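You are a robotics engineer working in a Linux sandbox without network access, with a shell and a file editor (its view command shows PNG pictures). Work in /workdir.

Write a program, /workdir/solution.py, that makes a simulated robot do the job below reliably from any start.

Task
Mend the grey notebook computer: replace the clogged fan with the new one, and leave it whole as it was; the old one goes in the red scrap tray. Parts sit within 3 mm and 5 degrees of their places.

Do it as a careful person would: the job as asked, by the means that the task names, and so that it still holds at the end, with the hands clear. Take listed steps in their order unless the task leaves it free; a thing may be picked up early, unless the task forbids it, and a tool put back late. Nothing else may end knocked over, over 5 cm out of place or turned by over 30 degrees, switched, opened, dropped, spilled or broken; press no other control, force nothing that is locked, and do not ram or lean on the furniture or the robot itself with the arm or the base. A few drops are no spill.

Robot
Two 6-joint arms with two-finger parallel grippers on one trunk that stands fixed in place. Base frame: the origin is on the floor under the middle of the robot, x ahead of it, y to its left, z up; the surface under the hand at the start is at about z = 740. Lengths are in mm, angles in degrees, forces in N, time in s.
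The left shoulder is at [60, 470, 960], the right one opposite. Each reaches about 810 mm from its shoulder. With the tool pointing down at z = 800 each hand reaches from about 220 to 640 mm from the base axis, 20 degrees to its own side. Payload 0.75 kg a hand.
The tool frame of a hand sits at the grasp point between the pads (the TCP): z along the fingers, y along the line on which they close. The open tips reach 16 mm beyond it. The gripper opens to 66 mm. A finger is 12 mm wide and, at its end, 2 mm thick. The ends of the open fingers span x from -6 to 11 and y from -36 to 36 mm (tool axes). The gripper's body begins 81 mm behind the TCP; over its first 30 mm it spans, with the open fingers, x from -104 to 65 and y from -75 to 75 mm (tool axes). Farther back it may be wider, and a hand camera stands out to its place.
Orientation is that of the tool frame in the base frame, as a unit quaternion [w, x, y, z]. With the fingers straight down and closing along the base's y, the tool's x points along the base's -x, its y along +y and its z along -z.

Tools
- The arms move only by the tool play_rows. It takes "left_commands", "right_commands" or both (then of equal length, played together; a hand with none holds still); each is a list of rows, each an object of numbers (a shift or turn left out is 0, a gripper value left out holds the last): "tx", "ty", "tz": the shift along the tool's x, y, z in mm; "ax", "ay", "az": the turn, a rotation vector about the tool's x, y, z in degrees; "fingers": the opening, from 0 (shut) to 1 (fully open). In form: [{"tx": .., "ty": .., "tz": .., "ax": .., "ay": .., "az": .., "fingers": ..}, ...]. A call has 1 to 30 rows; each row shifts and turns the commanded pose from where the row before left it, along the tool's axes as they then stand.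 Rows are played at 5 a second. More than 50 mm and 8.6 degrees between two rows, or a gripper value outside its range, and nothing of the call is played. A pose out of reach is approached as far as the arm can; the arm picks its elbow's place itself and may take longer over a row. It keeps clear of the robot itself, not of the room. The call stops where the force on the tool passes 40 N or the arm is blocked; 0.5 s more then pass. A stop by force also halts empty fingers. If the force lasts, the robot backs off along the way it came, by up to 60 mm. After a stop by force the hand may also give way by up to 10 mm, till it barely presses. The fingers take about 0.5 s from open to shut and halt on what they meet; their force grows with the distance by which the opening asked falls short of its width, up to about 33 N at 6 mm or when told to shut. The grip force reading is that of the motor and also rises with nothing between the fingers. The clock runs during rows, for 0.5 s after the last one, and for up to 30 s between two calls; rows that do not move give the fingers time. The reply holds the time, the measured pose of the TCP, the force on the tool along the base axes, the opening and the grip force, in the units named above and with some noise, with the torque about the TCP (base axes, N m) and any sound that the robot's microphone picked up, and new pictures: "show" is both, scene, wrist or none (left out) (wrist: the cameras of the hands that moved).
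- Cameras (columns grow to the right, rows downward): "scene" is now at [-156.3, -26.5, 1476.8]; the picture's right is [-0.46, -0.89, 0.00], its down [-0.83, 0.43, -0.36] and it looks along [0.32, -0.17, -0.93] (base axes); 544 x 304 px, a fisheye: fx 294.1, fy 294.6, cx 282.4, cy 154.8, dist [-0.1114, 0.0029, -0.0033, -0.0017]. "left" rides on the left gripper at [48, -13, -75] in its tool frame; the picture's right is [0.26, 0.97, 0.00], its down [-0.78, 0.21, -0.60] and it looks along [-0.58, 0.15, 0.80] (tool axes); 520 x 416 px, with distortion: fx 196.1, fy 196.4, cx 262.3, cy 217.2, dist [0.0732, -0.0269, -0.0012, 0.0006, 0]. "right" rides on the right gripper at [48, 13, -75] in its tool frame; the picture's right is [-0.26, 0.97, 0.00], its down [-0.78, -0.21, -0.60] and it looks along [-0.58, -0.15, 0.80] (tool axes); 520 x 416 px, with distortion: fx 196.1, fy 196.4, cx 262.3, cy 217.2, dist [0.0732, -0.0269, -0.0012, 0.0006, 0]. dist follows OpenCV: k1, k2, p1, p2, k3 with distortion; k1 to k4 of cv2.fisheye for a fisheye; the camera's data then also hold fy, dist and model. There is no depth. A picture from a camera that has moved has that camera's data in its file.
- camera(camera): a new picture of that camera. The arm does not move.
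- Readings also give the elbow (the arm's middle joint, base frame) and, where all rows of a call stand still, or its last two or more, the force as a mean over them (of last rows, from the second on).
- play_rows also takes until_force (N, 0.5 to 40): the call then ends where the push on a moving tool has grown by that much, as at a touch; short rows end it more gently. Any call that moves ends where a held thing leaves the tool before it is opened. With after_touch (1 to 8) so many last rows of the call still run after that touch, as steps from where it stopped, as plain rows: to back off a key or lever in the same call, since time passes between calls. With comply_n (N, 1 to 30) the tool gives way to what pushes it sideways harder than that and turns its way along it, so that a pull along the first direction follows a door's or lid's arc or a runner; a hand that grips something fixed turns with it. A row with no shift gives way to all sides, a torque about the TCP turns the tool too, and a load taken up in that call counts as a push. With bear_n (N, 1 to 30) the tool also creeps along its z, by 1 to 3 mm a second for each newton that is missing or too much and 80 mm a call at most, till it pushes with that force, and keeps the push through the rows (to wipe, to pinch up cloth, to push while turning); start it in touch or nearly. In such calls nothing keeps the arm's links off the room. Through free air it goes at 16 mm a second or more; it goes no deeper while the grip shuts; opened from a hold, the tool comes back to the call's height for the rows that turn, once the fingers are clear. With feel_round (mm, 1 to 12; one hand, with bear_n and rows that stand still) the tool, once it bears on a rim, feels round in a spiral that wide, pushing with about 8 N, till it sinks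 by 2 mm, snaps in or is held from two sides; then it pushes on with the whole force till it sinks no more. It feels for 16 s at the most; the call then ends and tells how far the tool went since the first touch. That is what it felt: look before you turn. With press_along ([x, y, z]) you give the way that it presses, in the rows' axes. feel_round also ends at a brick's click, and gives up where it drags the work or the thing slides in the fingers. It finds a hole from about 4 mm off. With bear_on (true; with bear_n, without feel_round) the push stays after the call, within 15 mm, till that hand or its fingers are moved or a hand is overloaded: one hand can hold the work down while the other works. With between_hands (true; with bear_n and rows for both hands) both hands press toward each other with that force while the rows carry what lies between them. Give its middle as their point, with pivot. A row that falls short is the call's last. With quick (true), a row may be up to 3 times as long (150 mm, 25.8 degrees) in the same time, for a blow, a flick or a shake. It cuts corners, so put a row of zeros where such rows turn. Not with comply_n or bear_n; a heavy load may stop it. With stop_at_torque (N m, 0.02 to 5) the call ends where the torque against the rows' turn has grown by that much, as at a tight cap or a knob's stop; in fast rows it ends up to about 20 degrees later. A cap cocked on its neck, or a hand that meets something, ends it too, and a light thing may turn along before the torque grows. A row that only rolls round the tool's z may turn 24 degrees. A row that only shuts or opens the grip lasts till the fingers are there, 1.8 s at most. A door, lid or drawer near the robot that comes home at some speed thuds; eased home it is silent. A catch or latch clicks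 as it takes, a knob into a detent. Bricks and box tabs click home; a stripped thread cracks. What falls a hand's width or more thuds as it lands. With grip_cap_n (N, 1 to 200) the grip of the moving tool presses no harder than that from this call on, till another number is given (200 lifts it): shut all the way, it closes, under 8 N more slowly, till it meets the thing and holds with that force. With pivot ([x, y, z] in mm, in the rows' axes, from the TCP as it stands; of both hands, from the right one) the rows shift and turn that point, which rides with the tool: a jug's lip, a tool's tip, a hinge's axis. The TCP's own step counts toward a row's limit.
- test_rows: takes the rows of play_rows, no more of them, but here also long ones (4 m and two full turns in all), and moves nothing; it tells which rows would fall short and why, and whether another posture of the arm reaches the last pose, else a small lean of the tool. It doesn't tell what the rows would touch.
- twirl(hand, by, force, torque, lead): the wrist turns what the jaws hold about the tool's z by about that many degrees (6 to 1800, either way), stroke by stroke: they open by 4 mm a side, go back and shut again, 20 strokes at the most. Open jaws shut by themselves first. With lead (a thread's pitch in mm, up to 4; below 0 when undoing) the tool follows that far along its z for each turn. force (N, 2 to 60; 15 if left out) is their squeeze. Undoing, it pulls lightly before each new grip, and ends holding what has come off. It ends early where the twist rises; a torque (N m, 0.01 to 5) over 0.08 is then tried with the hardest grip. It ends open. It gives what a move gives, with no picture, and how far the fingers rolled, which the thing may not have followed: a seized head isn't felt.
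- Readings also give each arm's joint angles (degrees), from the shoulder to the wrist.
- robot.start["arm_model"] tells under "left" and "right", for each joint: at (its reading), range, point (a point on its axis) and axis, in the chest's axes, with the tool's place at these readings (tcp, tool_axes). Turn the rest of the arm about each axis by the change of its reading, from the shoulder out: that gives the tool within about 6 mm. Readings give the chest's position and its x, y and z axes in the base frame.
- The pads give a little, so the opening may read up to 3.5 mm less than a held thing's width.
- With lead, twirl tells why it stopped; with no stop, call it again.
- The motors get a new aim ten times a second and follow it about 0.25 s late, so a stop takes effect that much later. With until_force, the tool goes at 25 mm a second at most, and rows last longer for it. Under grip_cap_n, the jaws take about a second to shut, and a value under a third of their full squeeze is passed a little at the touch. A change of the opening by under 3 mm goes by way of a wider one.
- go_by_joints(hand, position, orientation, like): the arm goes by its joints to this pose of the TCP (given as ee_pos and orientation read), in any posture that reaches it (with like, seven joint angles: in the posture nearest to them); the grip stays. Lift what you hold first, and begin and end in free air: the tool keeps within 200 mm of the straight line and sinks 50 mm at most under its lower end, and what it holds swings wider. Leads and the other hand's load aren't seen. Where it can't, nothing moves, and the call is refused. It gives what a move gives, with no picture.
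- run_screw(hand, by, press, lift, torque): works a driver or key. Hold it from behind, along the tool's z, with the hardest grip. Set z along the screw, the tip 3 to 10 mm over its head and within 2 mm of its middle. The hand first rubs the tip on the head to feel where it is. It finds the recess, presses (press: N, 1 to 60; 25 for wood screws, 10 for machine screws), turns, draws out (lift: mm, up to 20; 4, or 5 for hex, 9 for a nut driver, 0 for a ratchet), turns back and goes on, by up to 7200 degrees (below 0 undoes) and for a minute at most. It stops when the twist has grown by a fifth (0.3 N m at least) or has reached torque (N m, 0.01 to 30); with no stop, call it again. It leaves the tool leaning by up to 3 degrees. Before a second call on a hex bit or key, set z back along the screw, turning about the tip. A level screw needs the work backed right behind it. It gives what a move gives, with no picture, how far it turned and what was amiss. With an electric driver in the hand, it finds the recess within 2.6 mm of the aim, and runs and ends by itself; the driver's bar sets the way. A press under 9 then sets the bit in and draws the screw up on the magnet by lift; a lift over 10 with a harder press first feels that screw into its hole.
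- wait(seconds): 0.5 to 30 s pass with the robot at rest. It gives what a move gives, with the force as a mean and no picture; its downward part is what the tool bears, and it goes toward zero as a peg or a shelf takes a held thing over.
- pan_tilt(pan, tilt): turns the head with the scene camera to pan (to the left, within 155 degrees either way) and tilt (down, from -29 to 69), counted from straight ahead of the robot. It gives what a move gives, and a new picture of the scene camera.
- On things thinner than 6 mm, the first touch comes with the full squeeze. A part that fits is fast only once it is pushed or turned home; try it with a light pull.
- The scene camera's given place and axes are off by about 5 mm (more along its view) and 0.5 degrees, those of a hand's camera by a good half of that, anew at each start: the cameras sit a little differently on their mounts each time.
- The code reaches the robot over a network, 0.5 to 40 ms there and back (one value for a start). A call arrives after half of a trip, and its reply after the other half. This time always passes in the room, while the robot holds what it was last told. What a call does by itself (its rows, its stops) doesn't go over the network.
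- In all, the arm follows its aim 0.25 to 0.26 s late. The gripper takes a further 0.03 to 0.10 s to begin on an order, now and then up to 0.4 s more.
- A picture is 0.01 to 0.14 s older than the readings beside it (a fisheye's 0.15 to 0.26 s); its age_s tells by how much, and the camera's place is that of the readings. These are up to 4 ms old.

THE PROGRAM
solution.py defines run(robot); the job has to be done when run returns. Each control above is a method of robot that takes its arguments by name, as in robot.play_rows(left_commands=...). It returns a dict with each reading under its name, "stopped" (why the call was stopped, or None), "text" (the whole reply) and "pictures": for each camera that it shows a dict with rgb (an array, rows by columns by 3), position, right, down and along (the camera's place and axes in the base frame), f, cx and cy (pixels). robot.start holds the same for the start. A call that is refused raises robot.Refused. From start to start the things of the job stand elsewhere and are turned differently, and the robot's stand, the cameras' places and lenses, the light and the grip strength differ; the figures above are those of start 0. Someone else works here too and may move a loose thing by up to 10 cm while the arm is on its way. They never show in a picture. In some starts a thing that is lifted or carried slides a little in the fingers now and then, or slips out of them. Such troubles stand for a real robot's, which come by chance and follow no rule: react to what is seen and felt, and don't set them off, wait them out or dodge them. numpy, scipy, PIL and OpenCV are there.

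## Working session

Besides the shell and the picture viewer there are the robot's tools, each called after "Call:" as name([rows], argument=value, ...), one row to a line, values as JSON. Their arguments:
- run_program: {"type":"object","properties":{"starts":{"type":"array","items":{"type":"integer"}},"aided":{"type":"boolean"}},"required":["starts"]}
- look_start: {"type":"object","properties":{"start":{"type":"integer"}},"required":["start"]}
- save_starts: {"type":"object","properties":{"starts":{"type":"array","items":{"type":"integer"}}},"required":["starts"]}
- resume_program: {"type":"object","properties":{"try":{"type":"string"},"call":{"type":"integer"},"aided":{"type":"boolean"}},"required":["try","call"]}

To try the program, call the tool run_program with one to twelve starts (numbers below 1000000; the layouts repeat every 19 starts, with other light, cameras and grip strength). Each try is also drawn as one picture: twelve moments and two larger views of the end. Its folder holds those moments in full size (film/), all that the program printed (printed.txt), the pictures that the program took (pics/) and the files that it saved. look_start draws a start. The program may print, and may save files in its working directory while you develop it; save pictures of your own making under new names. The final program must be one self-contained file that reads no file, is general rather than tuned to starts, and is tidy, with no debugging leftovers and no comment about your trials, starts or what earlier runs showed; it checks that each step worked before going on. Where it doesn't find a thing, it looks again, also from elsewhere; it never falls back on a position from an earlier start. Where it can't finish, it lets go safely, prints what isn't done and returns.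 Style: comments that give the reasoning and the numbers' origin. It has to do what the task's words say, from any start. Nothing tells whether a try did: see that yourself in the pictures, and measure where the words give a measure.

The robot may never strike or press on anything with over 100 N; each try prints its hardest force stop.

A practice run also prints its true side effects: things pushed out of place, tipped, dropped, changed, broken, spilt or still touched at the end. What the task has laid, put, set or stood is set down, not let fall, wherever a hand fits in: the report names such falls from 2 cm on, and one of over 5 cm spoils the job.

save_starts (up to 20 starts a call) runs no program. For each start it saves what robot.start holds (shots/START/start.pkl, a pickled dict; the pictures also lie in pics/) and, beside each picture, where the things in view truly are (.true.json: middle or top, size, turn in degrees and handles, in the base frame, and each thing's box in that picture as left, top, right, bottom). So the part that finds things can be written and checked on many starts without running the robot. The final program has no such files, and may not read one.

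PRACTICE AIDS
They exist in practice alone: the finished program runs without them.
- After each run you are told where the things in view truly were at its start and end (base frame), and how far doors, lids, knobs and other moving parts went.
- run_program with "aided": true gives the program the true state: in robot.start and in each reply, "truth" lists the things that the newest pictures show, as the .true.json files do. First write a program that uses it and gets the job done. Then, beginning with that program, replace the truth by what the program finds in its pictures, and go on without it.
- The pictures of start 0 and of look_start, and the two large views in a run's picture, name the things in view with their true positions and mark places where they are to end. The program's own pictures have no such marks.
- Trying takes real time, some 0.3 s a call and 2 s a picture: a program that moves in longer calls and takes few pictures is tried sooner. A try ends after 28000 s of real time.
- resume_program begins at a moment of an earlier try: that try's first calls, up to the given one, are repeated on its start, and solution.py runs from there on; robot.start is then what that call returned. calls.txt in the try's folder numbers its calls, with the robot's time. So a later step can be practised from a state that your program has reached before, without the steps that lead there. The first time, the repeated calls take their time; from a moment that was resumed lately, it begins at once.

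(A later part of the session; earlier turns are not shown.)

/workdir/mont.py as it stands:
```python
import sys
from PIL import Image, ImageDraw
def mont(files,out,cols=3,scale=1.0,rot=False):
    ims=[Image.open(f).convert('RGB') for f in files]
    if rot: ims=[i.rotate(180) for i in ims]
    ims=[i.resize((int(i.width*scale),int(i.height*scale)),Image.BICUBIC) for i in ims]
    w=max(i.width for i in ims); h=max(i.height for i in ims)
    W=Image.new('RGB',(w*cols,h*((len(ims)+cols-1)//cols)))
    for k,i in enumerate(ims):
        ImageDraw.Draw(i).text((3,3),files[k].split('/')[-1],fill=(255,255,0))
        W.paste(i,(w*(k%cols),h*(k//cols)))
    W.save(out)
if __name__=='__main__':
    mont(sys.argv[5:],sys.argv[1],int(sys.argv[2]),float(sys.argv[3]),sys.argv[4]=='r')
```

```bash
cd /workdir; cat > base.py <<'E'
import numpy as np, cv2, pickle
from scipy.spatial.transform import Rotation as Rot
np.set_printoptions(precision=2,suppress=True,linewidth=200)
def quat_R(q):
    return Rot.from_quat([q[1],q[2],q[3],q[0]]).as_matrix()
DOWN=np.diag([-1.,1.,-1.])
def Rz(a):
    c,s=np.cos(np.radians(a)),np.sin(np.radians(a)); return np.array([[c,-s,0],[s,c,0],[0,0,1.]])
def Ry(a):
    c,s=np.cos(np.radians(a)),np.sin(np.radians(a)); return np.array([[c,0,s],[0,1.,0],[-s,0,c]])
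def Rx(a):
    c,s=np.cos(np.radians(a)),np.sin(np.radians(a)); return np.array([[1.,0,0],[0,c,-s],[0,s,c]])
def rotvec(R): return Rot.from_matrix(R).as_rotvec()
def rotm(v): return cv2.Rodrigues(np.asarray(v,float))[0]
def fk(side,q):
    sg=1 if side=='left' else -1
    R=Rz(-sg*q[0])@Ry(q[1]); p=np.array([60,470*sg,960.])+R@[60,0,300]
    R=R@Ry(q[2]); p=p+R@[0,0,300]
    R=R@Rz(-sg*q[3])@Ry(q[4]); p=p+R@[0,0,199.75]
    return p,R@Rz(-sg*q[5])
def ik(side,p,R,q):
    q=np.array(q,float)
    def err(q):
        a,B=fk(side,q); return np.r_[p-a,200*rotvec(R@B.T)]
    for i in range(30):
        e=err(q)
        if np.abs(e).max()<1e-3: break
        J=np.stack([(e-err(q+1e-3*np.eye(6)[k]))/1e-3 for k in range(6)],1)
        q=q+np.clip(np.linalg.solve(J.T@J+1e-6*np.eye(6),J.T@e),-15,15)
    return q
def joints(r,side): return np.delete(np.array(r[side+'_joint angles'],float),2)
LOG=[]
class Arm:
    def __init__(s,robot,side):
        s.robot=robot; s.side=side; s.take(robot.start)
        s.pc,s.Rc=s.p,s.R; s.qc=s.q.copy()
        s.lo=np.array([-.12,-.65,-.5,-.25,-.2,-.1]); s.hi=np.array([.18,1.6,.5,.15,.3,.2])
    def take(s,r):
        s.last=r; s.p=np.array(r[s.side+'_ee_pos'],float); s.R=quat_R(r[s.side+'_orientation'])
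        s.q=ik(s.side,s.p,s.R,joints(r,s.side)); s.w=r[s.side+'_width']
    def play(s,qs,fingers=None,rest=0,**kw):
        rows=[]
        for q in qs:
            p,R=fk(s.side,q); t=s.Rc.T@(p-s.pc); a=np.degrees(rotvec(s.Rc.T@R))
            rows.append(dict(zip(('tx','ty','tz','ax','ay','az'),map(float,np.r_[t,a]))))
            s.pc,s.Rc,s.qc=p,R,q
        rows+=[{} for i in range(rest)]
        if fingers is not None: rows[0]['fingers']=float(fingers/66)
        for i in range(0,len(rows),30):
            r=s.robot.play_rows(**{s.side+'_commands':rows[i:i+30]},**kw)
            if r['stopped']: print('STOP',r['stopped'])
        s.take(r)
    def move(s,p,R,step=35,turn=6,fingers=None,rest=1,learn=True):
        p=np.array(p,float); rv=rotvec(R@s.R.T)
        n=max(1,int(np.ceil(max(np.linalg.norm(p-s.p)/step,np.degrees(np.linalg.norm(rv))/turn))))
        path=[s.q]
        for i in range(1,n+1): path.append(ik(s.side,s.p+(p-s.p)*i/n,rotm(rv*i/n)@s.R,path[-1]))
        lag=s.q-s.qc; qs=[]; q0=s.q.copy()
        for i in range(1,n+1):
            d=path[i]-path[i-1]
            new=np.where(d>.03,s.lo,np.where(d<-.03,s.hi,lag))
            if i==1 and np.abs(new-lag).max()>.6: qs.append(path[0]-new)
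            lag=new; qs.append(path[i]-lag)
        s.play(qs,fingers,rest)
        if learn:
            e=s.q-s.qc; mv=s.q-q0
            up=(d>.03)&(mv>.1); dn=(d<-.03)&(mv<-.1)
            s.lo=np.where(up,.4*s.lo+.6*e,s.lo); s.hi=np.where(dn,.4*s.hi+.6*e,s.hi)
            s.lo=np.minimum(s.lo,e); s.hi=np.maximum(s.hi,e)
        LOG.append((s.side,p,R,s.qc,s.q,{k:v for k,v in s.last.items() if k not in('pictures','truth','text')}))
        return s.p-p,np.degrees(rotvec(s.R@R.T))
    def go(s,p,R,tol=1.0,tries=3,**kw):
        out=[]
        for i in range(tries):
            e,a=s.move(p,R,**kw); out.append(e)
            if np.linalg.norm(e)<tol and np.linalg.norm(a)<.7: break
        print(s.side,np.array(p),'errs',*out,'rot',a,'F',s.last[s.side+'_contact_force'],'w',s.w)
    def grip(s,w,rest=3):
        s.play([],w,rest); print(s.side,'grip',s.w,s.last[s.side+'_grasp_force'],s.p)
    def pic(s,tag=''):
        r=s.robot.camera(camera=s.side); P=r['pictures'][s.side]
        PICS.append(dict(P,side=s.side,tag=tag,p=s.p,R=s.R,q=s.q,qc=s.qc,w=s.w,truth=r.get('truth')))
        return P
PICS=[]
def dump():
    pickle.dump(dict(log=LOG,pics=PICS),open('data.pkl','wb'))
def truth(r,name):
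    t=r['truth']; t=t['things'] if isinstance(t,dict) else t
    for x in t:
        if x['name']==name and 'centre' in x: return np.array(x['centre']),x['yaw']
E
cat base.py > solution.py; cat >> solution.py <<'E'
def run(robot):
    L=Arm(robot,'left'); R=Arm(robot,'right')
    h,_=truth(robot.start,'service hatch')
    R.go([330,-300,1000],DOWN)
    for d,y,t in [((-30,60,170),0,0),((-30,100,130),0,25),((-80,0,90),0,25),((-20,0,80),0,25),((0,0,110),0,0),((0,0,60),0,0),((0,0,60),45,0),((0,0,120),90,0),((0,40,120),90,25),((0,0,60),90,0)]:
        L.go(h+d,Rz(y)@Ry(t)@DOWN); L.pic()
    O=Rz(90)@DOWN
    L.grip(36)
    for z in (45,30,24,20,16,12,8,4):
        L.move(h+[0,0,z],O,step=8,learn=z>25); print(z,L.p,L.last['left_contact_force']); L.pic()
    L.grip(0); L.pic()
    L.move(h+[0,0,40],O,step=5); L.pic(); print(L.last['text'])
    L.go(h+[0,0,100],O); L.pic()
    L.go(h+[-30,260,100],O); L.pic()
    robot.pan_tilt(pan=10,tilt=50)
    R.go([330,-50,950],Rz(50)@DOWN); R.pic()
    R.go([350,-10,860],Rz(60)@DOWN); R.pic()
    dump()
E
```

```text
(no output)
```

Call:
run_program(starts=[0], aided=true)

```text
start 0: the program ran to its end; ended at 69 s after 73 calls; force stops 0; side effects: fr hatch is still touched; picture: runs/005_start0/film.png
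truly, at the start (base frame, mm): new fan middle [321.0, -67.0, 745.0], turned 34.0 degrees; service hatch middle [375.0, 100.0, 782.0], turned -90.0 degrees; red scrap tray top [410.0, -250.0, 744.0], turned -90.0 degrees; grey notebook computer middle [340.0, 175.0, 764.0], turned -90.0 degrees; red scrap tray middle [410.0, -250.0, 754.0], turned -90.0 degrees; leaflet middle [657.0, 106.0, 873.0], turned -75.0 degrees
truly, at the end (base frame, mm): new fan middle [321.0, -67.0, 745.0], turned 34.0 degrees; fan clamp middle [367.0, 100.0, 769.0], turned -90.0 degrees; service hatch middle [341.0, 362.0, 867.0], turned -91.0 degrees; clogged fan middle [383.0, 100.0, 758.0], turned -90.0 degrees; red scrap tray top [410.0, -250.0, 744.0], turned -90.0 degrees; grey notebook computer middle [340.0, 175.0, 764.0], turned -90.0 degrees; red scrap tray middle [410.0, -250.0, 754.0], turned -90.0 degrees; leaflet middle [657.0, 106.0, 873.0], turned -75.0 degrees
3  0.54 -0.24] F [-0.2, 0.1, 0.7] w 66.2
left [355. 100. 862.] errs [-0.5  1.1  0. ] [ 1.3 -0.4  0.4] [-0.8 -2.2  0.9] rot [-0.19  0.18 -0.31] F [5.8, -5.6, -1.2] w 66.2
left [375. 100. 892.] errs [-0.8 -0.2 -0.5] rot [0.   0.23 0.34] F [6.0, -7.8, 0.1] w 66.2
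left [375. 100. 842.] errs [-1.1  0.3 -2.9] [ 2.  -1.4  1.9] [-0.6  0.   0. ] rot [-0.23  0.   -0.11] F [6.1, -6.0, -0.6] w 66.2
left [375. 100. 842.] errs [ 0.5 -1.5  5.1] [ 0.8  0.1 -1.6] [-0.2  1.3 -1.1] rot [0.   0.   0.03] F [6.0, -7.0, -0.4] w 66.2
left [375. 100. 902.] errs [0.6 0.6 0.2] rot [-0.   -0.32 -0.16] F [-0.5, 1.1, -3.0] w 66.2
left [375. 140. 902.] errs [0.1 0.9 1. ] [-1.1  0.6  1.4] [ 0.1 -0.6  0.4] rot [-0.24  0.08 -0.02] F [-3.9, 4.2, 1.0] w 66.2
left [375. 100. 842.] errs [-1.1 -1.  -1.4] [ 0.9 -1.9  2.1] [-0.4  1.2 -1.6] rot [0.   0.16 0.08] F [5.6, -6.6, -1.2] w 66.2
left grip 35.8 0.1 [374.8 101.3 840.8]
45 [375.2  99.6 826.3] [0.3, 0.0, 1.2]
30 [374.4  99.8 812. ] [1.0, -1.3, 3.2]
24 [374.3 100.2 806. ] [1.0, -0.6, 1.8]
20 [376.3 100.7 802. ] [-6.0, 5.3, 1.3]
16 [375.3 100.3 797.2] [1.0, -0.1, 2.2]
12 [374.3 100.4 794.6] [-5.7, 6.3, 2.5]
8 [375.7  99.3 794.6] [-7.6, 8.1, 7.9]
4 [376.   99.2 794.3] [-3.6, 4.0, 21.3]
left grip 10.8 32.9 [375.3  98.8 794.5]
time: 55.0
left_ee_pos: [376.1, 101.0, 821.0]
left_orientation: [-0.001, 0.708, -0.706, -0.002]
left_contact_force: [1.0, -0.4, -5.3]
left_ft_torque: [-0.16, -0.12, 0.01]
left_width: 10.7
left_grasp_force: 32.8
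left_joint angles: [49.5, 36.1, 0.0, 83.1, -0.1, 61.1, 139.6]
left_elbow: [205.3, 299.4, 1166.2]
right_ee_pos: [333.2, -299.9, 1001.0]
right_orientation: [0.002, 0.001, 1.0, -0.002]
right_contact_force: [0.6, -0.1, 0.2]
right_ft_torque: [-0.01, 0.03, 0.02]
right_width: 66.0
right_grasp_force: 0.0
right_joint angles: [32.1, -5.9, 0.0, 108.2, -0.3, 77.7, 32.2]
right_elbow: [82.9, -456.9, 1264.0]
left joints allow a turn about the tool's z of: [310.0, -30.0]
chest position: [0.1, -0.0, 959.9]
chest axes: [[1.0, 0.0, 0.0], [0.0, 1.0, 0.0], [0.0, 0.0, 1.0]]
head pan, tilt: [-27.6, 68.8]
heard: pop
left [375. 100. 882.] errs [-2.4  1.  -1.1] [-1.1 -1.1  1.2] [1.7 0.6 0.9] rot [-0.24 -0.08  0.16] F [-4.5, 6.7, 0.5] w 10.7
left [345. 360. 882.] errs [-1.8 -1.3  5. ] [ 3.3 -1.   1.7] [-2.   1.  -0.9] rot [0.08 0.24 0.  ] F [0.6, 0.4, 0.7] w 10.7
right [330 -50 950] errs [0.6 0.4 0.6] rot [-0.26  0.01 -0.2 ] F [-5.1, -8.4, -2.8] w 66.0
right [350 -10 860] errs [-0.7 -0.4  0.5] rot [-0.21  0.14  0.1 ] F [-6.0, -8.4, 0.6] w 66.0
```

```bash
cd /workdir; head -12 runs/005_start0/printed.txt; ls runs/005_start0/pics/*.png | tr '\n' ' '; python3 mont.py pics/m2.png 3 1 r $(ls runs/005_start0/pics/*left.png | sed -n '3p;5p;9p;11p;19p;21p;22p') $(ls runs/005_start0/pics/*right.png | tail -2)
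```

```text
right [ 330 -300 1000] errs [-3.1  0.7  4. ] [-1.  -1.   0.3] [ 1.1 -1.5  0.2] rot [-0.23 -0.23 -0.23] F [-5.2, -3.5, -1.8] w 66.0
left [345. 160. 952.] errs [-0.9  1.9  0.8] [ 0.6 -0.8 -1. ] [ 0.1 -0.5  1. ] rot [-0.11 -0.11  0.11] F [4.6, -6.1, -1.0] w 66.2
left [345. 200. 912.] errs [1.1 0.1 0.7] [ 0.4 -0.8  0.9] [-0.6 -0.3 -0.6] rot [0.   0.07 0.  ] F [7.4, -4.1, -0.2] w 66.2
left [295. 100. 872.] errs [-0.1  1.7 -2.3] [ 1.2 -1.9 -0.4] [-2.9  2.4 -2.9] rot [ 0.53  0.54 -0.24] F [-0.2, 0.1, 0.7] w 66.2
left [355. 100. 862.] errs [-0.5  1.1  0. ] [ 1.3 -0.4  0.4] [-0.8 -2.2  0.9] rot [-0.19  0.18 -0.31] F [5.8, -5.6, -1.2] w 66.2
left [375. 100. 892.] errs [-0.8 -0.2 -0.5] rot [0.   0.23 0.34] F [6.0, -7.8, 0.1] w 66.2
left [375. 100. 842.] errs [-1.1  0.3 -2.9] [ 2.  -1.4  1.9] [-0.6  0.   0. ] rot [-0.23  0.   -0.11] F [6.1, -6.0, -0.6] w 66.2
left [375. 100. 842.] errs [ 0.5 -1.5  5.1] [ 0.8  0.1 -1.6] [-0.2  1.3 -1.1] rot [0.   0.   0.03] F [6.0, -7.0, -0.4] w 66.2
left [375. 100. 902.] errs [0.6 0.6 0.2] rot [-0.   -0.32 -0.16] F [-0.5, 1.1, -3.0] w 66.2
left [375. 140. 902.] errs [0.1 0.9 1. ] [-1.1  0.6  1.4] [ 0.1 -0.6  0.4] rot [-0.24  0.08 -0.02] F [-3.9, 4.2, 1.0] w 66.2
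left [375. 100. 842.] errs [-1.1 -1.  -1.4] [ 0.9 -1.9  2.1] [-0.4  1.2 -1.6] rot [0.   0.16 0.08] F [5.6, -6.6, -1.2] w 66.2
left grip 35.8 0.1 [374.8 101.3 840.8]
runs/005_start0/pics/000_left.png runs/005_start0/pics/000_right.png runs/005_start0/pics/000_scene.png runs/005_start0/pics/008_left.png runs/005_start0/pics/013_left.png runs/005_start0/pics/017_left.png runs/005_start0/pics/022_left.png runs/005_start0/pics/024_left.png runs/005_start0/pics/029_left.png runs/005_start0/pics/034_left.png runs/005_start0/pics/036_left.png runs/005_start0/pics/041_left.png runs/005_start0/pics/046_left.png runs/005_start0/pics/049_left.png runs/005_start0/pics/051_left.png runs/005_start0/pics/054_left.png runs/005_start0/pics/056_left.png runs/005_start0/pics/058_left.png runs/005_start0/pics/060_left.png runs/005_start0/pics/062_left.png runs/005_start0/pics/065_left.png runs/005_start0/pics/067_left.png runs/005_start0/pics/069_left.png runs/005_start0/pics/074_left.png runs/005_start0/pics/079_left.png runs/005_start0/pics/080_scene.png runs/005_start0/pics/082_right.png runs/005_start0/pics/084_right.png 
```

View /workdir/pics/m2.png

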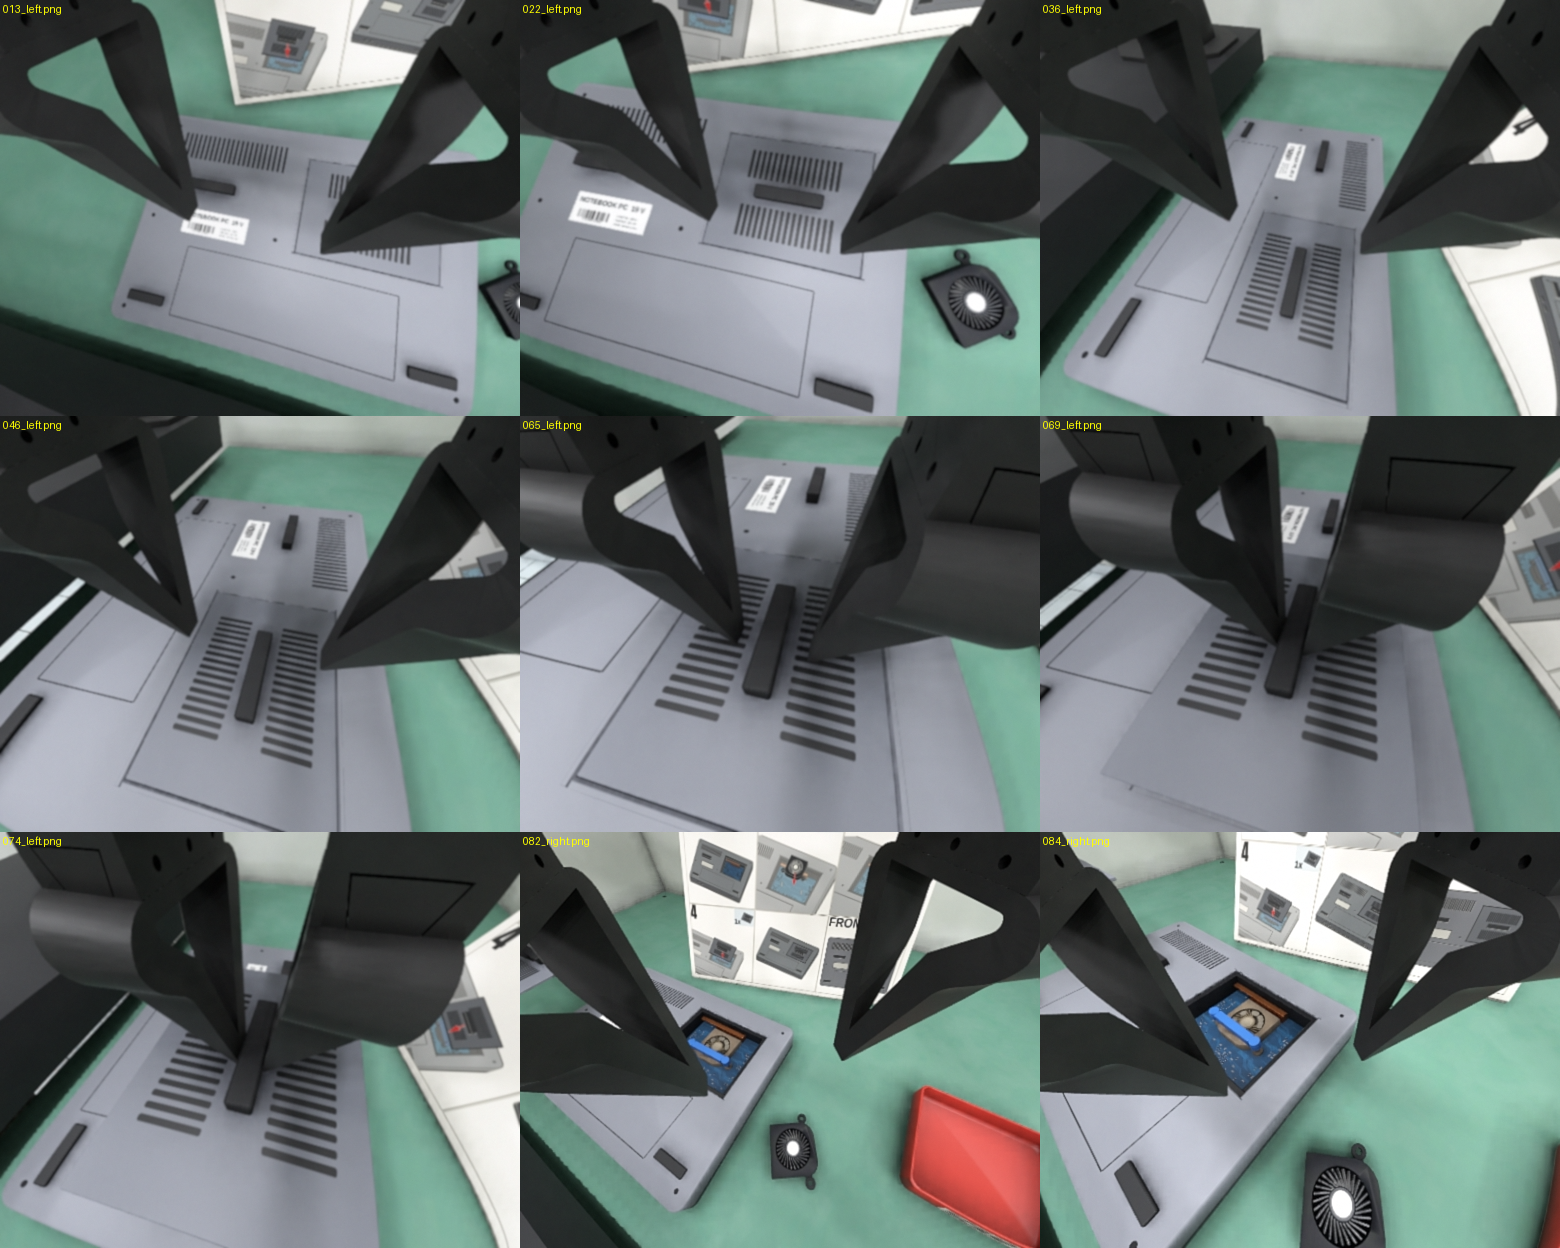

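```bash
cd /workdir; tail -8 runs/005_start0/calls.txt; cat >> base.py <<'E'
def sync(a,p,R):
    x,y,z,w=Rot.from_matrix(R).as_quat()
    r=a.robot.go_by_joints(hand=a.side,position=[float(v) for v in p],orientation=[w,x,y,z],like=a.last[a.side+'_joint angles'])
    a.take(r); a.pc,a.Rc=np.array(p,float),R; a.qc=ik(a.side,a.pc,R,a.q); print('sync',a.p-p,a.q-a.qc,r['time'],r['stopped'],r['text'].split('head pan')[1])
E
cat base.py > solution.py; cat >> solution.py <<'E'
def run(robot):
    L=Arm(robot,'left'); R=Arm(robot,'right')
    h=np.array([375,100,782.])
    O=Rz(90)@DOWN
    sync(R,[330,-250,1000],DOWN)
    sync(L,[345,440,860],O)
    L.go([345,440,790],O)
    for z in (770,764,760,757,754,751):
        L.move([345,440,z],O,step=8,learn=z>765); print(z,L.p,L.last['left_contact_force'],L.q-L.qc,L.pc)
    L.grip(36); L.pic()
    L.move([345,440,800],O,step=10)
    L.grip(66); L.pic()
    L.go([345,440,880],O); L.pic()
    for d,y,t in [((0,100,170),90,0),((-30,60,130),0,0),((-20,0,80),0,25),((-10,0,50),0,30),((0,0,110),0,0),((0,0,60),0,0),((0,0,30),0,0),((0,0,30),45,0),((0,0,30),90,0),((0,0,50),90,30),((0,0,50),135,0),((0,0,60),180,0),((0,0,60),90,0),((0,0,60),0,0),((0,0,40),-45,0),((0,0,40),-90,0)]:
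        L.go(h+d,Rz(y)@Ry(t)@DOWN,tries=1); L.pic()
    print(PICS[-1]['truth'])
    L.go(h+[0,0,60],DOWN)
    dump()
E
```

```text
66 62.1 s play_rows
67 63.2 s play_rows
68 63.3 s camera
69 64.8 s pan_tilt
70 67.6 s play_rows
71 67.6 s camera
72 69.0 s play_rows
73 69.1 s camera
```

Call:
resume_program(try="runs/005_start0", call=73, aided=true)

```text
start 0: the program crashed; ended at 116 s after 44 calls; force stops 0; side effects: none; picture: runs/006_start0/film.png
truly, at the start (base frame, mm): new fan middle [321.0, -67.0, 745.0], turned 34.0 degrees; service hatch middle [375.0, 100.0, 782.0], turned -90.0 degrees; red scrap tray top [410.0, -250.0, 744.0], turned -90.0 degrees; grey notebook computer middle [340.0, 175.0, 764.0], turned -90.0 degrees; red scrap tray middle [410.0, -250.0, 754.0], turned -90.0 degrees; leaflet middle [657.0, 106.0, 873.0], turned -75.0 degrees
truly, at the end (base frame, mm): new fan middle [321.0, -67.0, 745.0], turned 34.0 degrees; fan clamp middle [367.0, 100.0, 769.0], turned -90.0 degrees; service hatch middle [340.0, 441.0, 746.0], turned -92.0 degrees; clogged fan middle [383.0, 100.0, 758.0], turned -90.0 degrees; red scrap tray top [410.0, -250.0, 744.0], turned -90.0 degrees; grey notebook computer middle [340.0, 175.0, 764.0], turned -90.0 degrees; red scrap tray middle [410.0, -250.0, 754.0], turned -90.0 degrees; leaflet middle [657.0, 106.0, 873.0], turned -75.0 degrees
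0.16 -0.02  0.41 -0.01  0.52  0.45] [354.65 439.98 759.84]
754 [350.  439.8 758.5] [-1.4, 1.3, 30.8] [ 0.17 -0.66 -0.47 -0.55  0.41  0.56] [345.24 440.31 754.05]
751 [350.6 439.6 758.6] [-2.4, -0.7, 33.0] [ 0.04 -1.26 -0.51 -0.01  0.94 -0.22] [345.25 440.35 751.06]
left grip 35.8 0.2 [352.2 439.5 759.4]
left grip 65.8 0.0 [346.5 439.8 799.6]
left [345 440 880] errs [0.1 0.4 2. ] [ 0.2 -0.7  0.4] rot [ 0.16 -0.   -0.49] F [0.2, 0.3, 2.3] w 65.8
left [375. 200. 952.] errs [-0.1 -1.1  0.2] rot [-0.24  0.08  0.16] F [-5.5, 4.7, -0.8] w 65.8
left [345. 160. 912.] errs [-0.1  0.2 -1.1] rot [0.   0.34 0.11] F [1.3, -0.3, 2.9] w 65.8
left [355. 100. 862.] errs [-0.2  0.6 -0.5] rot [-0.02  0.07 -0.11] F [-7.2, 5.9, -1.0] w 65.8
left [365. 100. 832.] errs [-0.7  0.  -0.7] rot [-0.14  0.02 -0.08] F [-6.3, 6.0, 1.7] w 65.8
left [375. 100. 892.] errs [-0.3 -0.2 -8.8] rot [0.69 0.69 0.  ] F [6.0, -7.6, -1.0] w 65.8
left [375. 100. 842.] errs [-1.4  1.1 -3.4] rot [0.46 0.23 0.11] F [0.8, 0.0, 3.5] w 65.8
left [375. 100. 812.] errs [-2.4  2.4 -2.3] rot [-0.11  0.34  0.11] F [0.9, 0.6, 2.6] w 65.8
left [375. 100. 812.] errs [1.8 0.2 0. ] rot [ 0.26 -0.02 -0.08] F [0.0, -0.5, 0.6] w 65.8
left [375. 100. 812.] errs [ 2.3 -1.3  4.3] rot [-0.16 -0.32  0.49] F [5.0, -7.0, -2.7] w 65.8
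left [375. 100. 832.] errs [0.7 0.5 1.6] rot [ 0.   -0.31  0.08] F [5.0, -4.9, -1.9] w 65.8
left [375. 100. 832.] errs [ 0.6  0.1 -0.1] rot [-4.55 -1.1  -6.89] F [-4.5, 5.1, -0.3] w 65.8
left [375. 100. 842.] errs [ 1.8  0.3 -9. ] rot [ -3.79  -2.49 -51.57] F [-4.6, 5.8, 0.1] w 65.8
Traceback (most recent call last):
  File "solution.py", line 109, in run
    L.go(h+d,Rz(y)@Ry(t)@DOWN,tries=1); L.pic()
    ~~~~^^^^^^^^^^^^^^^^^^^^^^^^^^^^^^
  File "solution.py", line 75, in go
    e,a=s.move(p,R,**kw); out.append(e)
        ~~~~~~^^^^^^^^^^
  File "solution.py", line 64, in move
    s.play(qs,fingers,rest)
    ~~~~~~^^^^^^^^^^^^^^^^^
  File "solution.py", line 50, in play
    r=s.robot.play_rows(**{s.side+'_commands':rows[i:i+30]},**kw)
Refused: row 1 steps farther than a row can; nothing moved
```

```bash
cd /workdir; head -16 runs/006_start0/printed.txt; ls runs/006_start0/pics/*.png | tr '\n' ' '; python3 mont.py pics/m2.png 3 1 r $(ls runs/006_start0/pics/*left.png | tail -11 | head -9) 
```

```text
sync [  2.    3.2 -10.7] [ 0.24  2.08 -0.39 -0.08 -0.14 -0.2 ] 70.7 None , tilt: [9.9, 50.0]
sync [-1.5 -1.5 -2.1] [ 0.33  0.5  -0.1  -0.    0.33  0.17] 71.7 None , tilt: [9.9, 50.0]
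left [345 440 790] errs [-6.7  0.7 -3.4] [-2.1  0.6 -0.6] [-0.9  0.5 -1.2] rot [ 0.08  0.08 -0.16] F [-3.9, 0.3, 1.2] w 10.9
770 [343.4 438.6 766.4] [-0.6, 0.3, 3.0] [ 0.1   0.36 -0.11 -0.32  0.18  0.35] [344.29 438.46 767.89]
764 [344.5 439.8 763.2] [0.0, -1.0, 2.3] [ 0.09  0.23 -0.12  0.06  0.29 -0.38] [345.42 440.25 764.08]
760 [345.6 439.3 759.5] [1.3, 0.5, 4.1] [-0.15  0.15 -0.08  0.22 -0.07 -0.15] [345.25 438.94 760.08]
757 [349.5 439.7 758.9] [-8.6, 0.7, 11.6] [ 0.16 -0.02  0.41 -0.01  0.52  0.45] [354.65 439.98 759.84]
754 [350.  439.8 758.5] [-1.4, 1.3, 30.8] [ 0.17 -0.66 -0.47 -0.55  0.41  0.56] [345.24 440.31 754.05]
751 [350.6 439.6 758.6] [-2.4, -0.7, 33.0] [ 0.04 -1.26 -0.51 -0.01  0.94 -0.22] [345.25 440.35 751.06]
left grip 35.8 0.2 [352.2 439.5 759.4]
left grip 65.8 0.0 [346.5 439.8 799.6]
left [345 440 880] errs [0.1 0.4 2. ] [ 0.2 -0.7  0.4] rot [ 0.16 -0.   -0.49] F [0.2, 0.3, 2.3] w 65.8
left [375. 200. 952.] errs [-0.1 -1.1  0.2] rot [-0.24  0.08  0.16] F [-5.5, 4.7, -0.8] w 65.8
left [345. 160. 912.] errs [-0.1  0.2 -1.1] rot [0.   0.34 0.11] F [1.3, -0.3, 2.9] w 65.8
left [355. 100. 862.] errs [-0.2  0.6 -0.5] rot [-0.02  0.07 -0.11] F [-7.2, 5.9, -1.0] w 65.8
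left [365. 100. 832.] errs [-0.7  0.  -0.7] rot [-0.14  0.02 -0.08] F [-6.3, 6.0, 1.7] w 65.8
runs/006_start0/pics/086_right.png runs/006_start0/pics/102_left.png runs/006_start0/pics/105_left.png runs/006_start0/pics/109_left.png runs/006_start0/pics/111_left.png runs/006_start0/pics/114_left.png runs/006_start0/pics/116_left.png runs/006_start0/pics/118_left.png runs/006_start0/pics/121_left.png runs/006_start0/pics/123_left.png runs/006_start0/pics/125_left.png runs/006_start0/pics/127_left.png runs/006_start0/pics/130_left.png runs/006_start0/pics/132_left.png runs/006_start0/pics/134_left.png runs/006_start0/pics/136_left.png 
```

View /workdir/pics/m2.png

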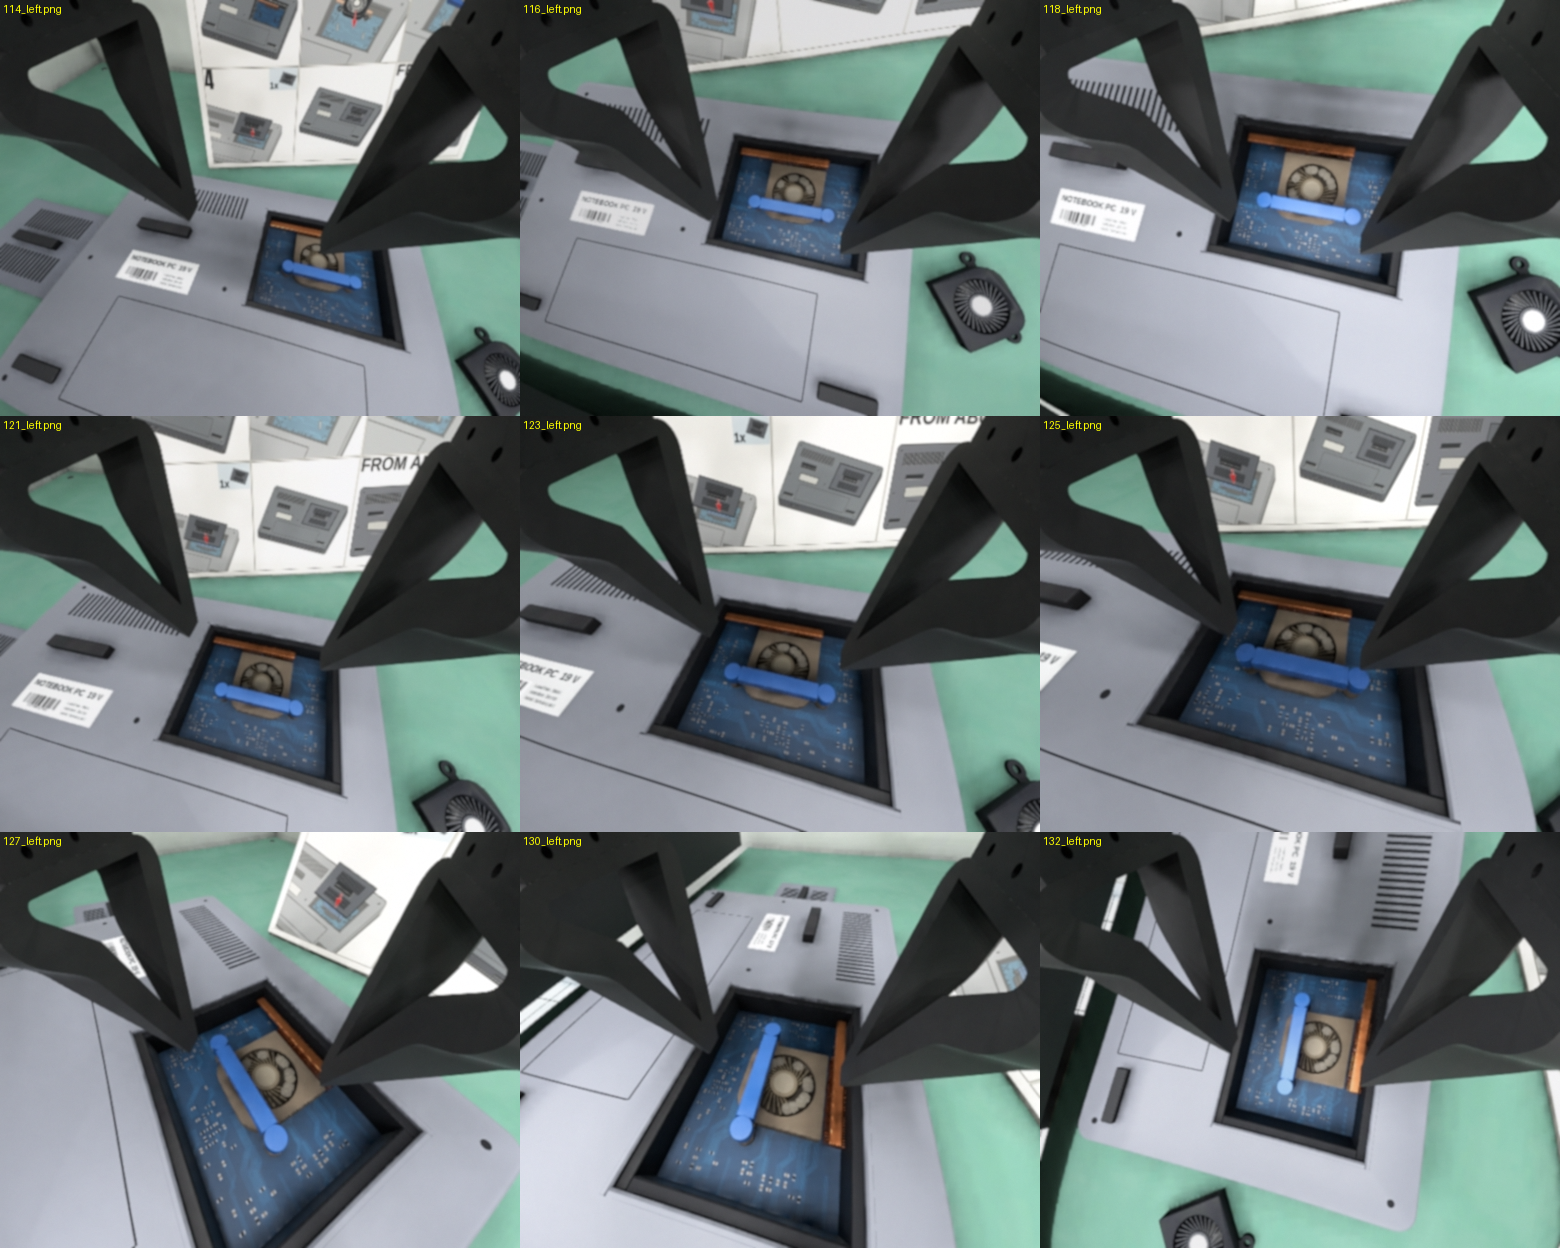

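```bash
cd /workdir; cat > dv.py <<'E'
import numpy as np, cv2, json, glob, pickle
from scipy.spatial.transform import Rotation as Rot
np.set_printoptions(precision=2,suppress=True,linewidth=200)
def load(f):
    d=json.load(open(f.replace('.png','.json'))); d['rgb']=cv2.imread(f)[:,:,::-1].copy(); return d
def KD(d): return np.array([[d['f'],0,d['cx']],[0,d['fy'],d['cy']],[0,0,1]]),np.array(d['dist'],float)
def pose(d): return np.array(d['position'],float),Rot.from_matrix(np.stack([d['right'],d['down'],d['along']],1)).as_matrix()
def proj(d,P,X):
    c=(X-P[0])@P[1]; x=c[...,0]/c[...,2]; y=c[...,1]/c[...,2]; k1,k2,p1,p2,_=d['dist']; r=np.minimum(x*x+y*y,3.2); g=1+k1*r+k2*r*r
    u=np.stack([d['f']*(x*g+2*p1*x*y+p2*(r+2*x*x))+d['cx'],d['fy']*(y*g+p1*(r+2*y*y)+2*p2*x*y)+d['cy']],-1)
    u[c[...,2]<1]=-1e4
    return u
def ortho(d,P,x0,x1,y0,y1,z,s):
    xs=np.arange(x1,x0,-1/s); ys=np.arange(y1,y0,-1/s)
    X=np.stack([*np.meshgrid(xs,ys,indexing='ij'),np.full((len(xs),len(ys)),z)],-1)
    u=proj(d,P,X).astype(np.float32); return cv2.remap(d['rgb'],u[...,0],u[...,1],cv2.INTER_CUBIC)
def gridify(im,x0,x1,y0,y1,s,step=10,org=(0,0)):
    im=im.copy(); ov=im.copy()
    for x in np.arange(np.ceil((x0-org[0])/step)*step,x1-org[0],step):
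        r=int(round((x1-x-org[0])*s)); cv2.line(ov,(0,r),(im.shape[1],r),(255,255,0)); cv2.putText(im,'%d'%x,(0,r),0,.35,(255,0,0));cv2.putText(ov,'%d'%x,(0,r),0,.35,(255,0,0))
    for y in np.arange(np.ceil((y0-org[1])/step)*step,y1-org[1],step):
        c=int(round((y1-y-org[1])*s)); cv2.line(ov,(c,0),(c,im.shape[0]),(255,255,0)); cv2.putText(im,'%d'%y,(c-8,10),0,.35,(255,0,0));cv2.putText(ov,'%d'%y,(c-8,10),0,.35,(255,0,0))
    return cv2.addWeighted(im,.75,ov,.25,0)
def save(f,im): cv2.imwrite(f,im[:,:,::-1])
def pnp(d,X,u):
    K,D=KD(d); P=pose(d); r=cv2.Rodrigues(P[1].T)[0]; t=(-P[1].T@P[0]).reshape(3,1)
    ok,r,t=cv2.solvePnP(np.array(X,float),np.array(u,float),K,D,r,t,True); R=cv2.Rodrigues(r)[0].T
    return (-R@t).ravel(),R
E
python3 - <<'E'
from dv import *
d=load('runs/006_start0/pics/132_left.png'); P=pose(d)
a=ortho(d,P,200,480,-20,260,778,3); 
d2=load('runs/005_start0/pics/013_left.png'); b=ortho(d2,pose(d2),200,480,-20,360,778,3)
save('pics/o.png',np.hstack([gridify(a,200,480,-20,260,3,20),gridify(b,200,480,-20,360,3,20)]))
E
```

```text
(no output)
```

View /workdir/pics/o.png

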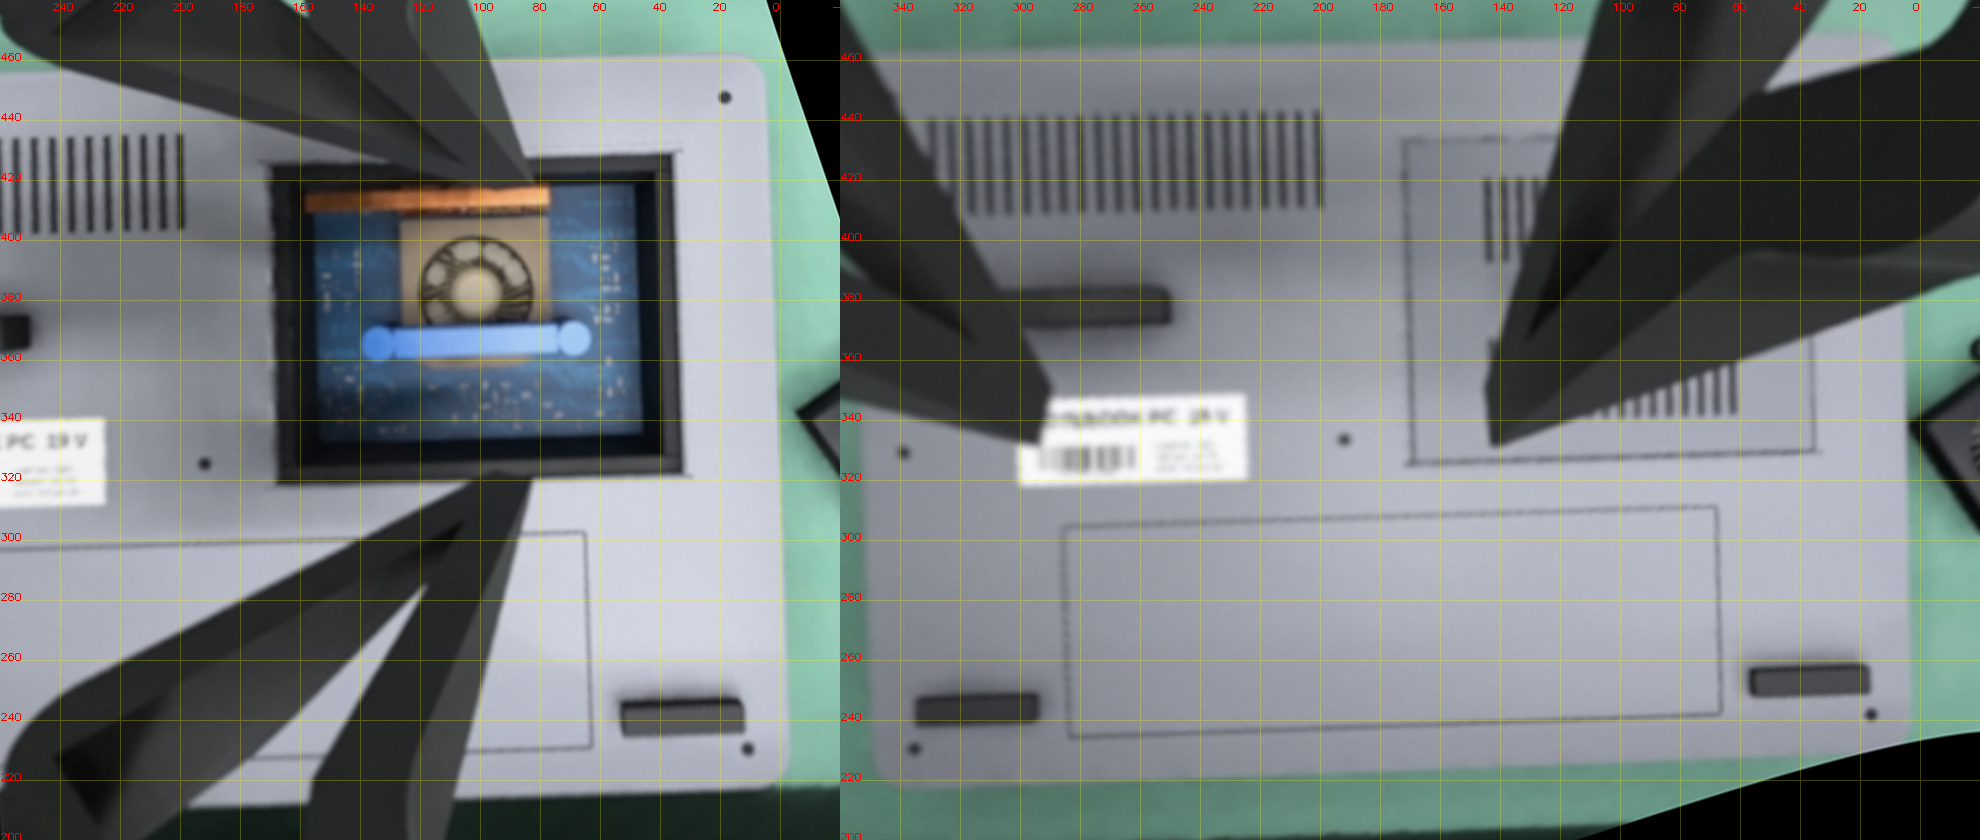

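```bash
cd /workdir; head -3 runs/006_start0/calls.txt; tail -8 runs/006_start0/calls.txt; cat base.py > solution.py; cat >> solution.py <<'E'
def raw(a,d,rest=0,**kw):
    p=a.pc+np.array(d,float); q=ik(a.side,p,a.Rc,a.qc); a.play([q],None,rest,**kw)
def run(robot):
    L=Arm(robot,'left')
    O=Rz(90)@DOWN
    sync(L,[300,200,850],DOWN)
    L.grip(0)
    out={}
    for ax in range(3):
        e=np.eye(3)[ax]; T=[]; st=[.3,.3,.6][ax]
        for sg,n in ((1,30),(-1,40),(1,30)):
            for i in range(n):
                raw(L,e*sg*st); T.append(np.r_[L.pc,L.p,L.q-L.qc,L.last['left_contact_force']])
        out[ax]=np.array(T)
    L.go([280,200,810],DOWN); L.move([280,200,800],DOWN); T=[]
    for i in range(20):
        raw(L,[0,0,-1]); T.append(np.r_[L.pc,L.p,L.q-L.qc,L.last['left_contact_force']])
        if L.last['left_contact_force'][2]>25: break
    for i in range(3):
        L.take(robot.wait(seconds=2)); T.append(np.r_[L.pc,L.p,L.q-L.qc,L.last['left_contact_force']])
    for i in range(20):
        raw(L,[0,0,1.5]); T.append(np.r_[L.pc,L.p,L.q-L.qc,L.last['left_contact_force']])
    out['touch']=np.array(T)
    pickle.dump(out,open('fine.pkl','wb'))
    print(robot.camera(camera='left')['truth'])
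E
```

```text
1 2.3 s play_rows
2 3.4 s play_rows
3 4.4 s play_rows
109 110.4 s play_rows
110 110.4 s camera
111 112.2 s play_rows
112 112.2 s camera
113 115.1 s play_rows
114 115.1 s camera
115 115.9 s play_rows
116 116.0 s camera
```

Call:
resume_program(try="runs/006_start0", call=111, aided=true)

```text
start 0: the program ran to its end; ended at 374 s after 340 calls; force stops 0; side effects: none; picture: runs/007_start0/film.png
truly, at the start (base frame, mm): new fan middle [321.0, -67.0, 745.0], turned 34.0 degrees; service hatch middle [375.0, 100.0, 782.0], turned -90.0 degrees; red scrap tray top [410.0, -250.0, 744.0], turned -90.0 degrees; grey notebook computer middle [340.0, 175.0, 764.0], turned -90.0 degrees; red scrap tray middle [410.0, -250.0, 754.0], turned -90.0 degrees; leaflet middle [657.0, 106.0, 873.0], turned -75.0 degrees
truly, at the end (base frame, mm): new fan middle [321.0, -67.0, 745.0], turned 34.0 degrees; fan clamp middle [367.0, 100.0, 769.0], turned -90.0 degrees; service hatch middle [340.0, 441.0, 746.0], turned -92.0 degrees; clogged fan middle [383.0, 100.0, 758.0], turned -90.0 degrees; red scrap tray top [410.0, -250.0, 744.0], turned -90.0 degrees; grey notebook computer middle [340.0, 175.0, 764.0], turned -90.0 degrees; red scrap tray middle [410.0, -250.0, 754.0], turned -90.0 degrees; leaflet middle [657.0, 106.0, 873.0], turned -75.0 degrees
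sync [ -1.4   2.1 -13.2] [-0.12  2.28 -0.29  0.15 -0.05  0.24] 113.6 None , tilt: [9.9, 50.0]
left grip 0.0 25.9 [298.2 203.1 836.6]
left [280 200 810] errs [-2.   3.4 -5. ] [-0.4  0.3 -3.4] [-1.3  0.7  0. ] rot [0.34 0.23 0.  ] F [4.0, -4.0, -3.2] w 0.0
[{'name': 'new fan', 'centre': [321.0, -67.0, 745.0], 'size': [78.0, 54.0, 11.0], 'yaw': 34.0, 'tilt': 0, 'foot_top_z': [740.0, 751.0]}, {'name': 'fan clamp', 'centre': [367.0, 100.0, 769.0], 'size': [78.0, 12.0, 10.0], 'yaw': -90.0, 'tilt': 0, 'foot_top_z': [764.0, 774.0]}, {'name': 'service hatch', 'centre': [340.0, 441.0, 746.0], 'size': [134.0, 106.0, 13.0], 'yaw': -92.0, 'tilt': 0, 'foot_top_z': [740.0, 753.0]}, {'name': 'clogged fan', 'centre': [383.0, 100.0, 758.0], 'size': [78.0, 54.0, 11.0], 'yaw': -90.0, 'tilt': 0, 'foot_top_z': [753.0, 764.0]}, {'name': 'red scrap tray', 'top': [410.0, -250.0, 744.0], 'size': [132.0, 112.0], 'yaw': -90.0}, {'name': 'grey notebook computer', 'centre': [340.0, 175.0, 764.0], 'size': [350.0, 244.0, 48.0], 'yaw': -90.0, 'tilt': 0, 'foot_top_z': [740.0, 788.0]}, {'name': 'red scrap tray', 'centre': [410.0, -250.0, 754.0], 'size': [140.0, 120.0, 28.0], 'yaw': -90.0, 'tilt': 0, 'foot_top_z': [740.0, 768.0]}, {'name': 'leaflet', 'centre': [657.0, 106.0, 873.0], 'size': [420.0, 193.0, 265.0], 'yaw': -75.0, 'tilt': 0, 'foot_top_z': [740.0, 1005.0]}]
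```

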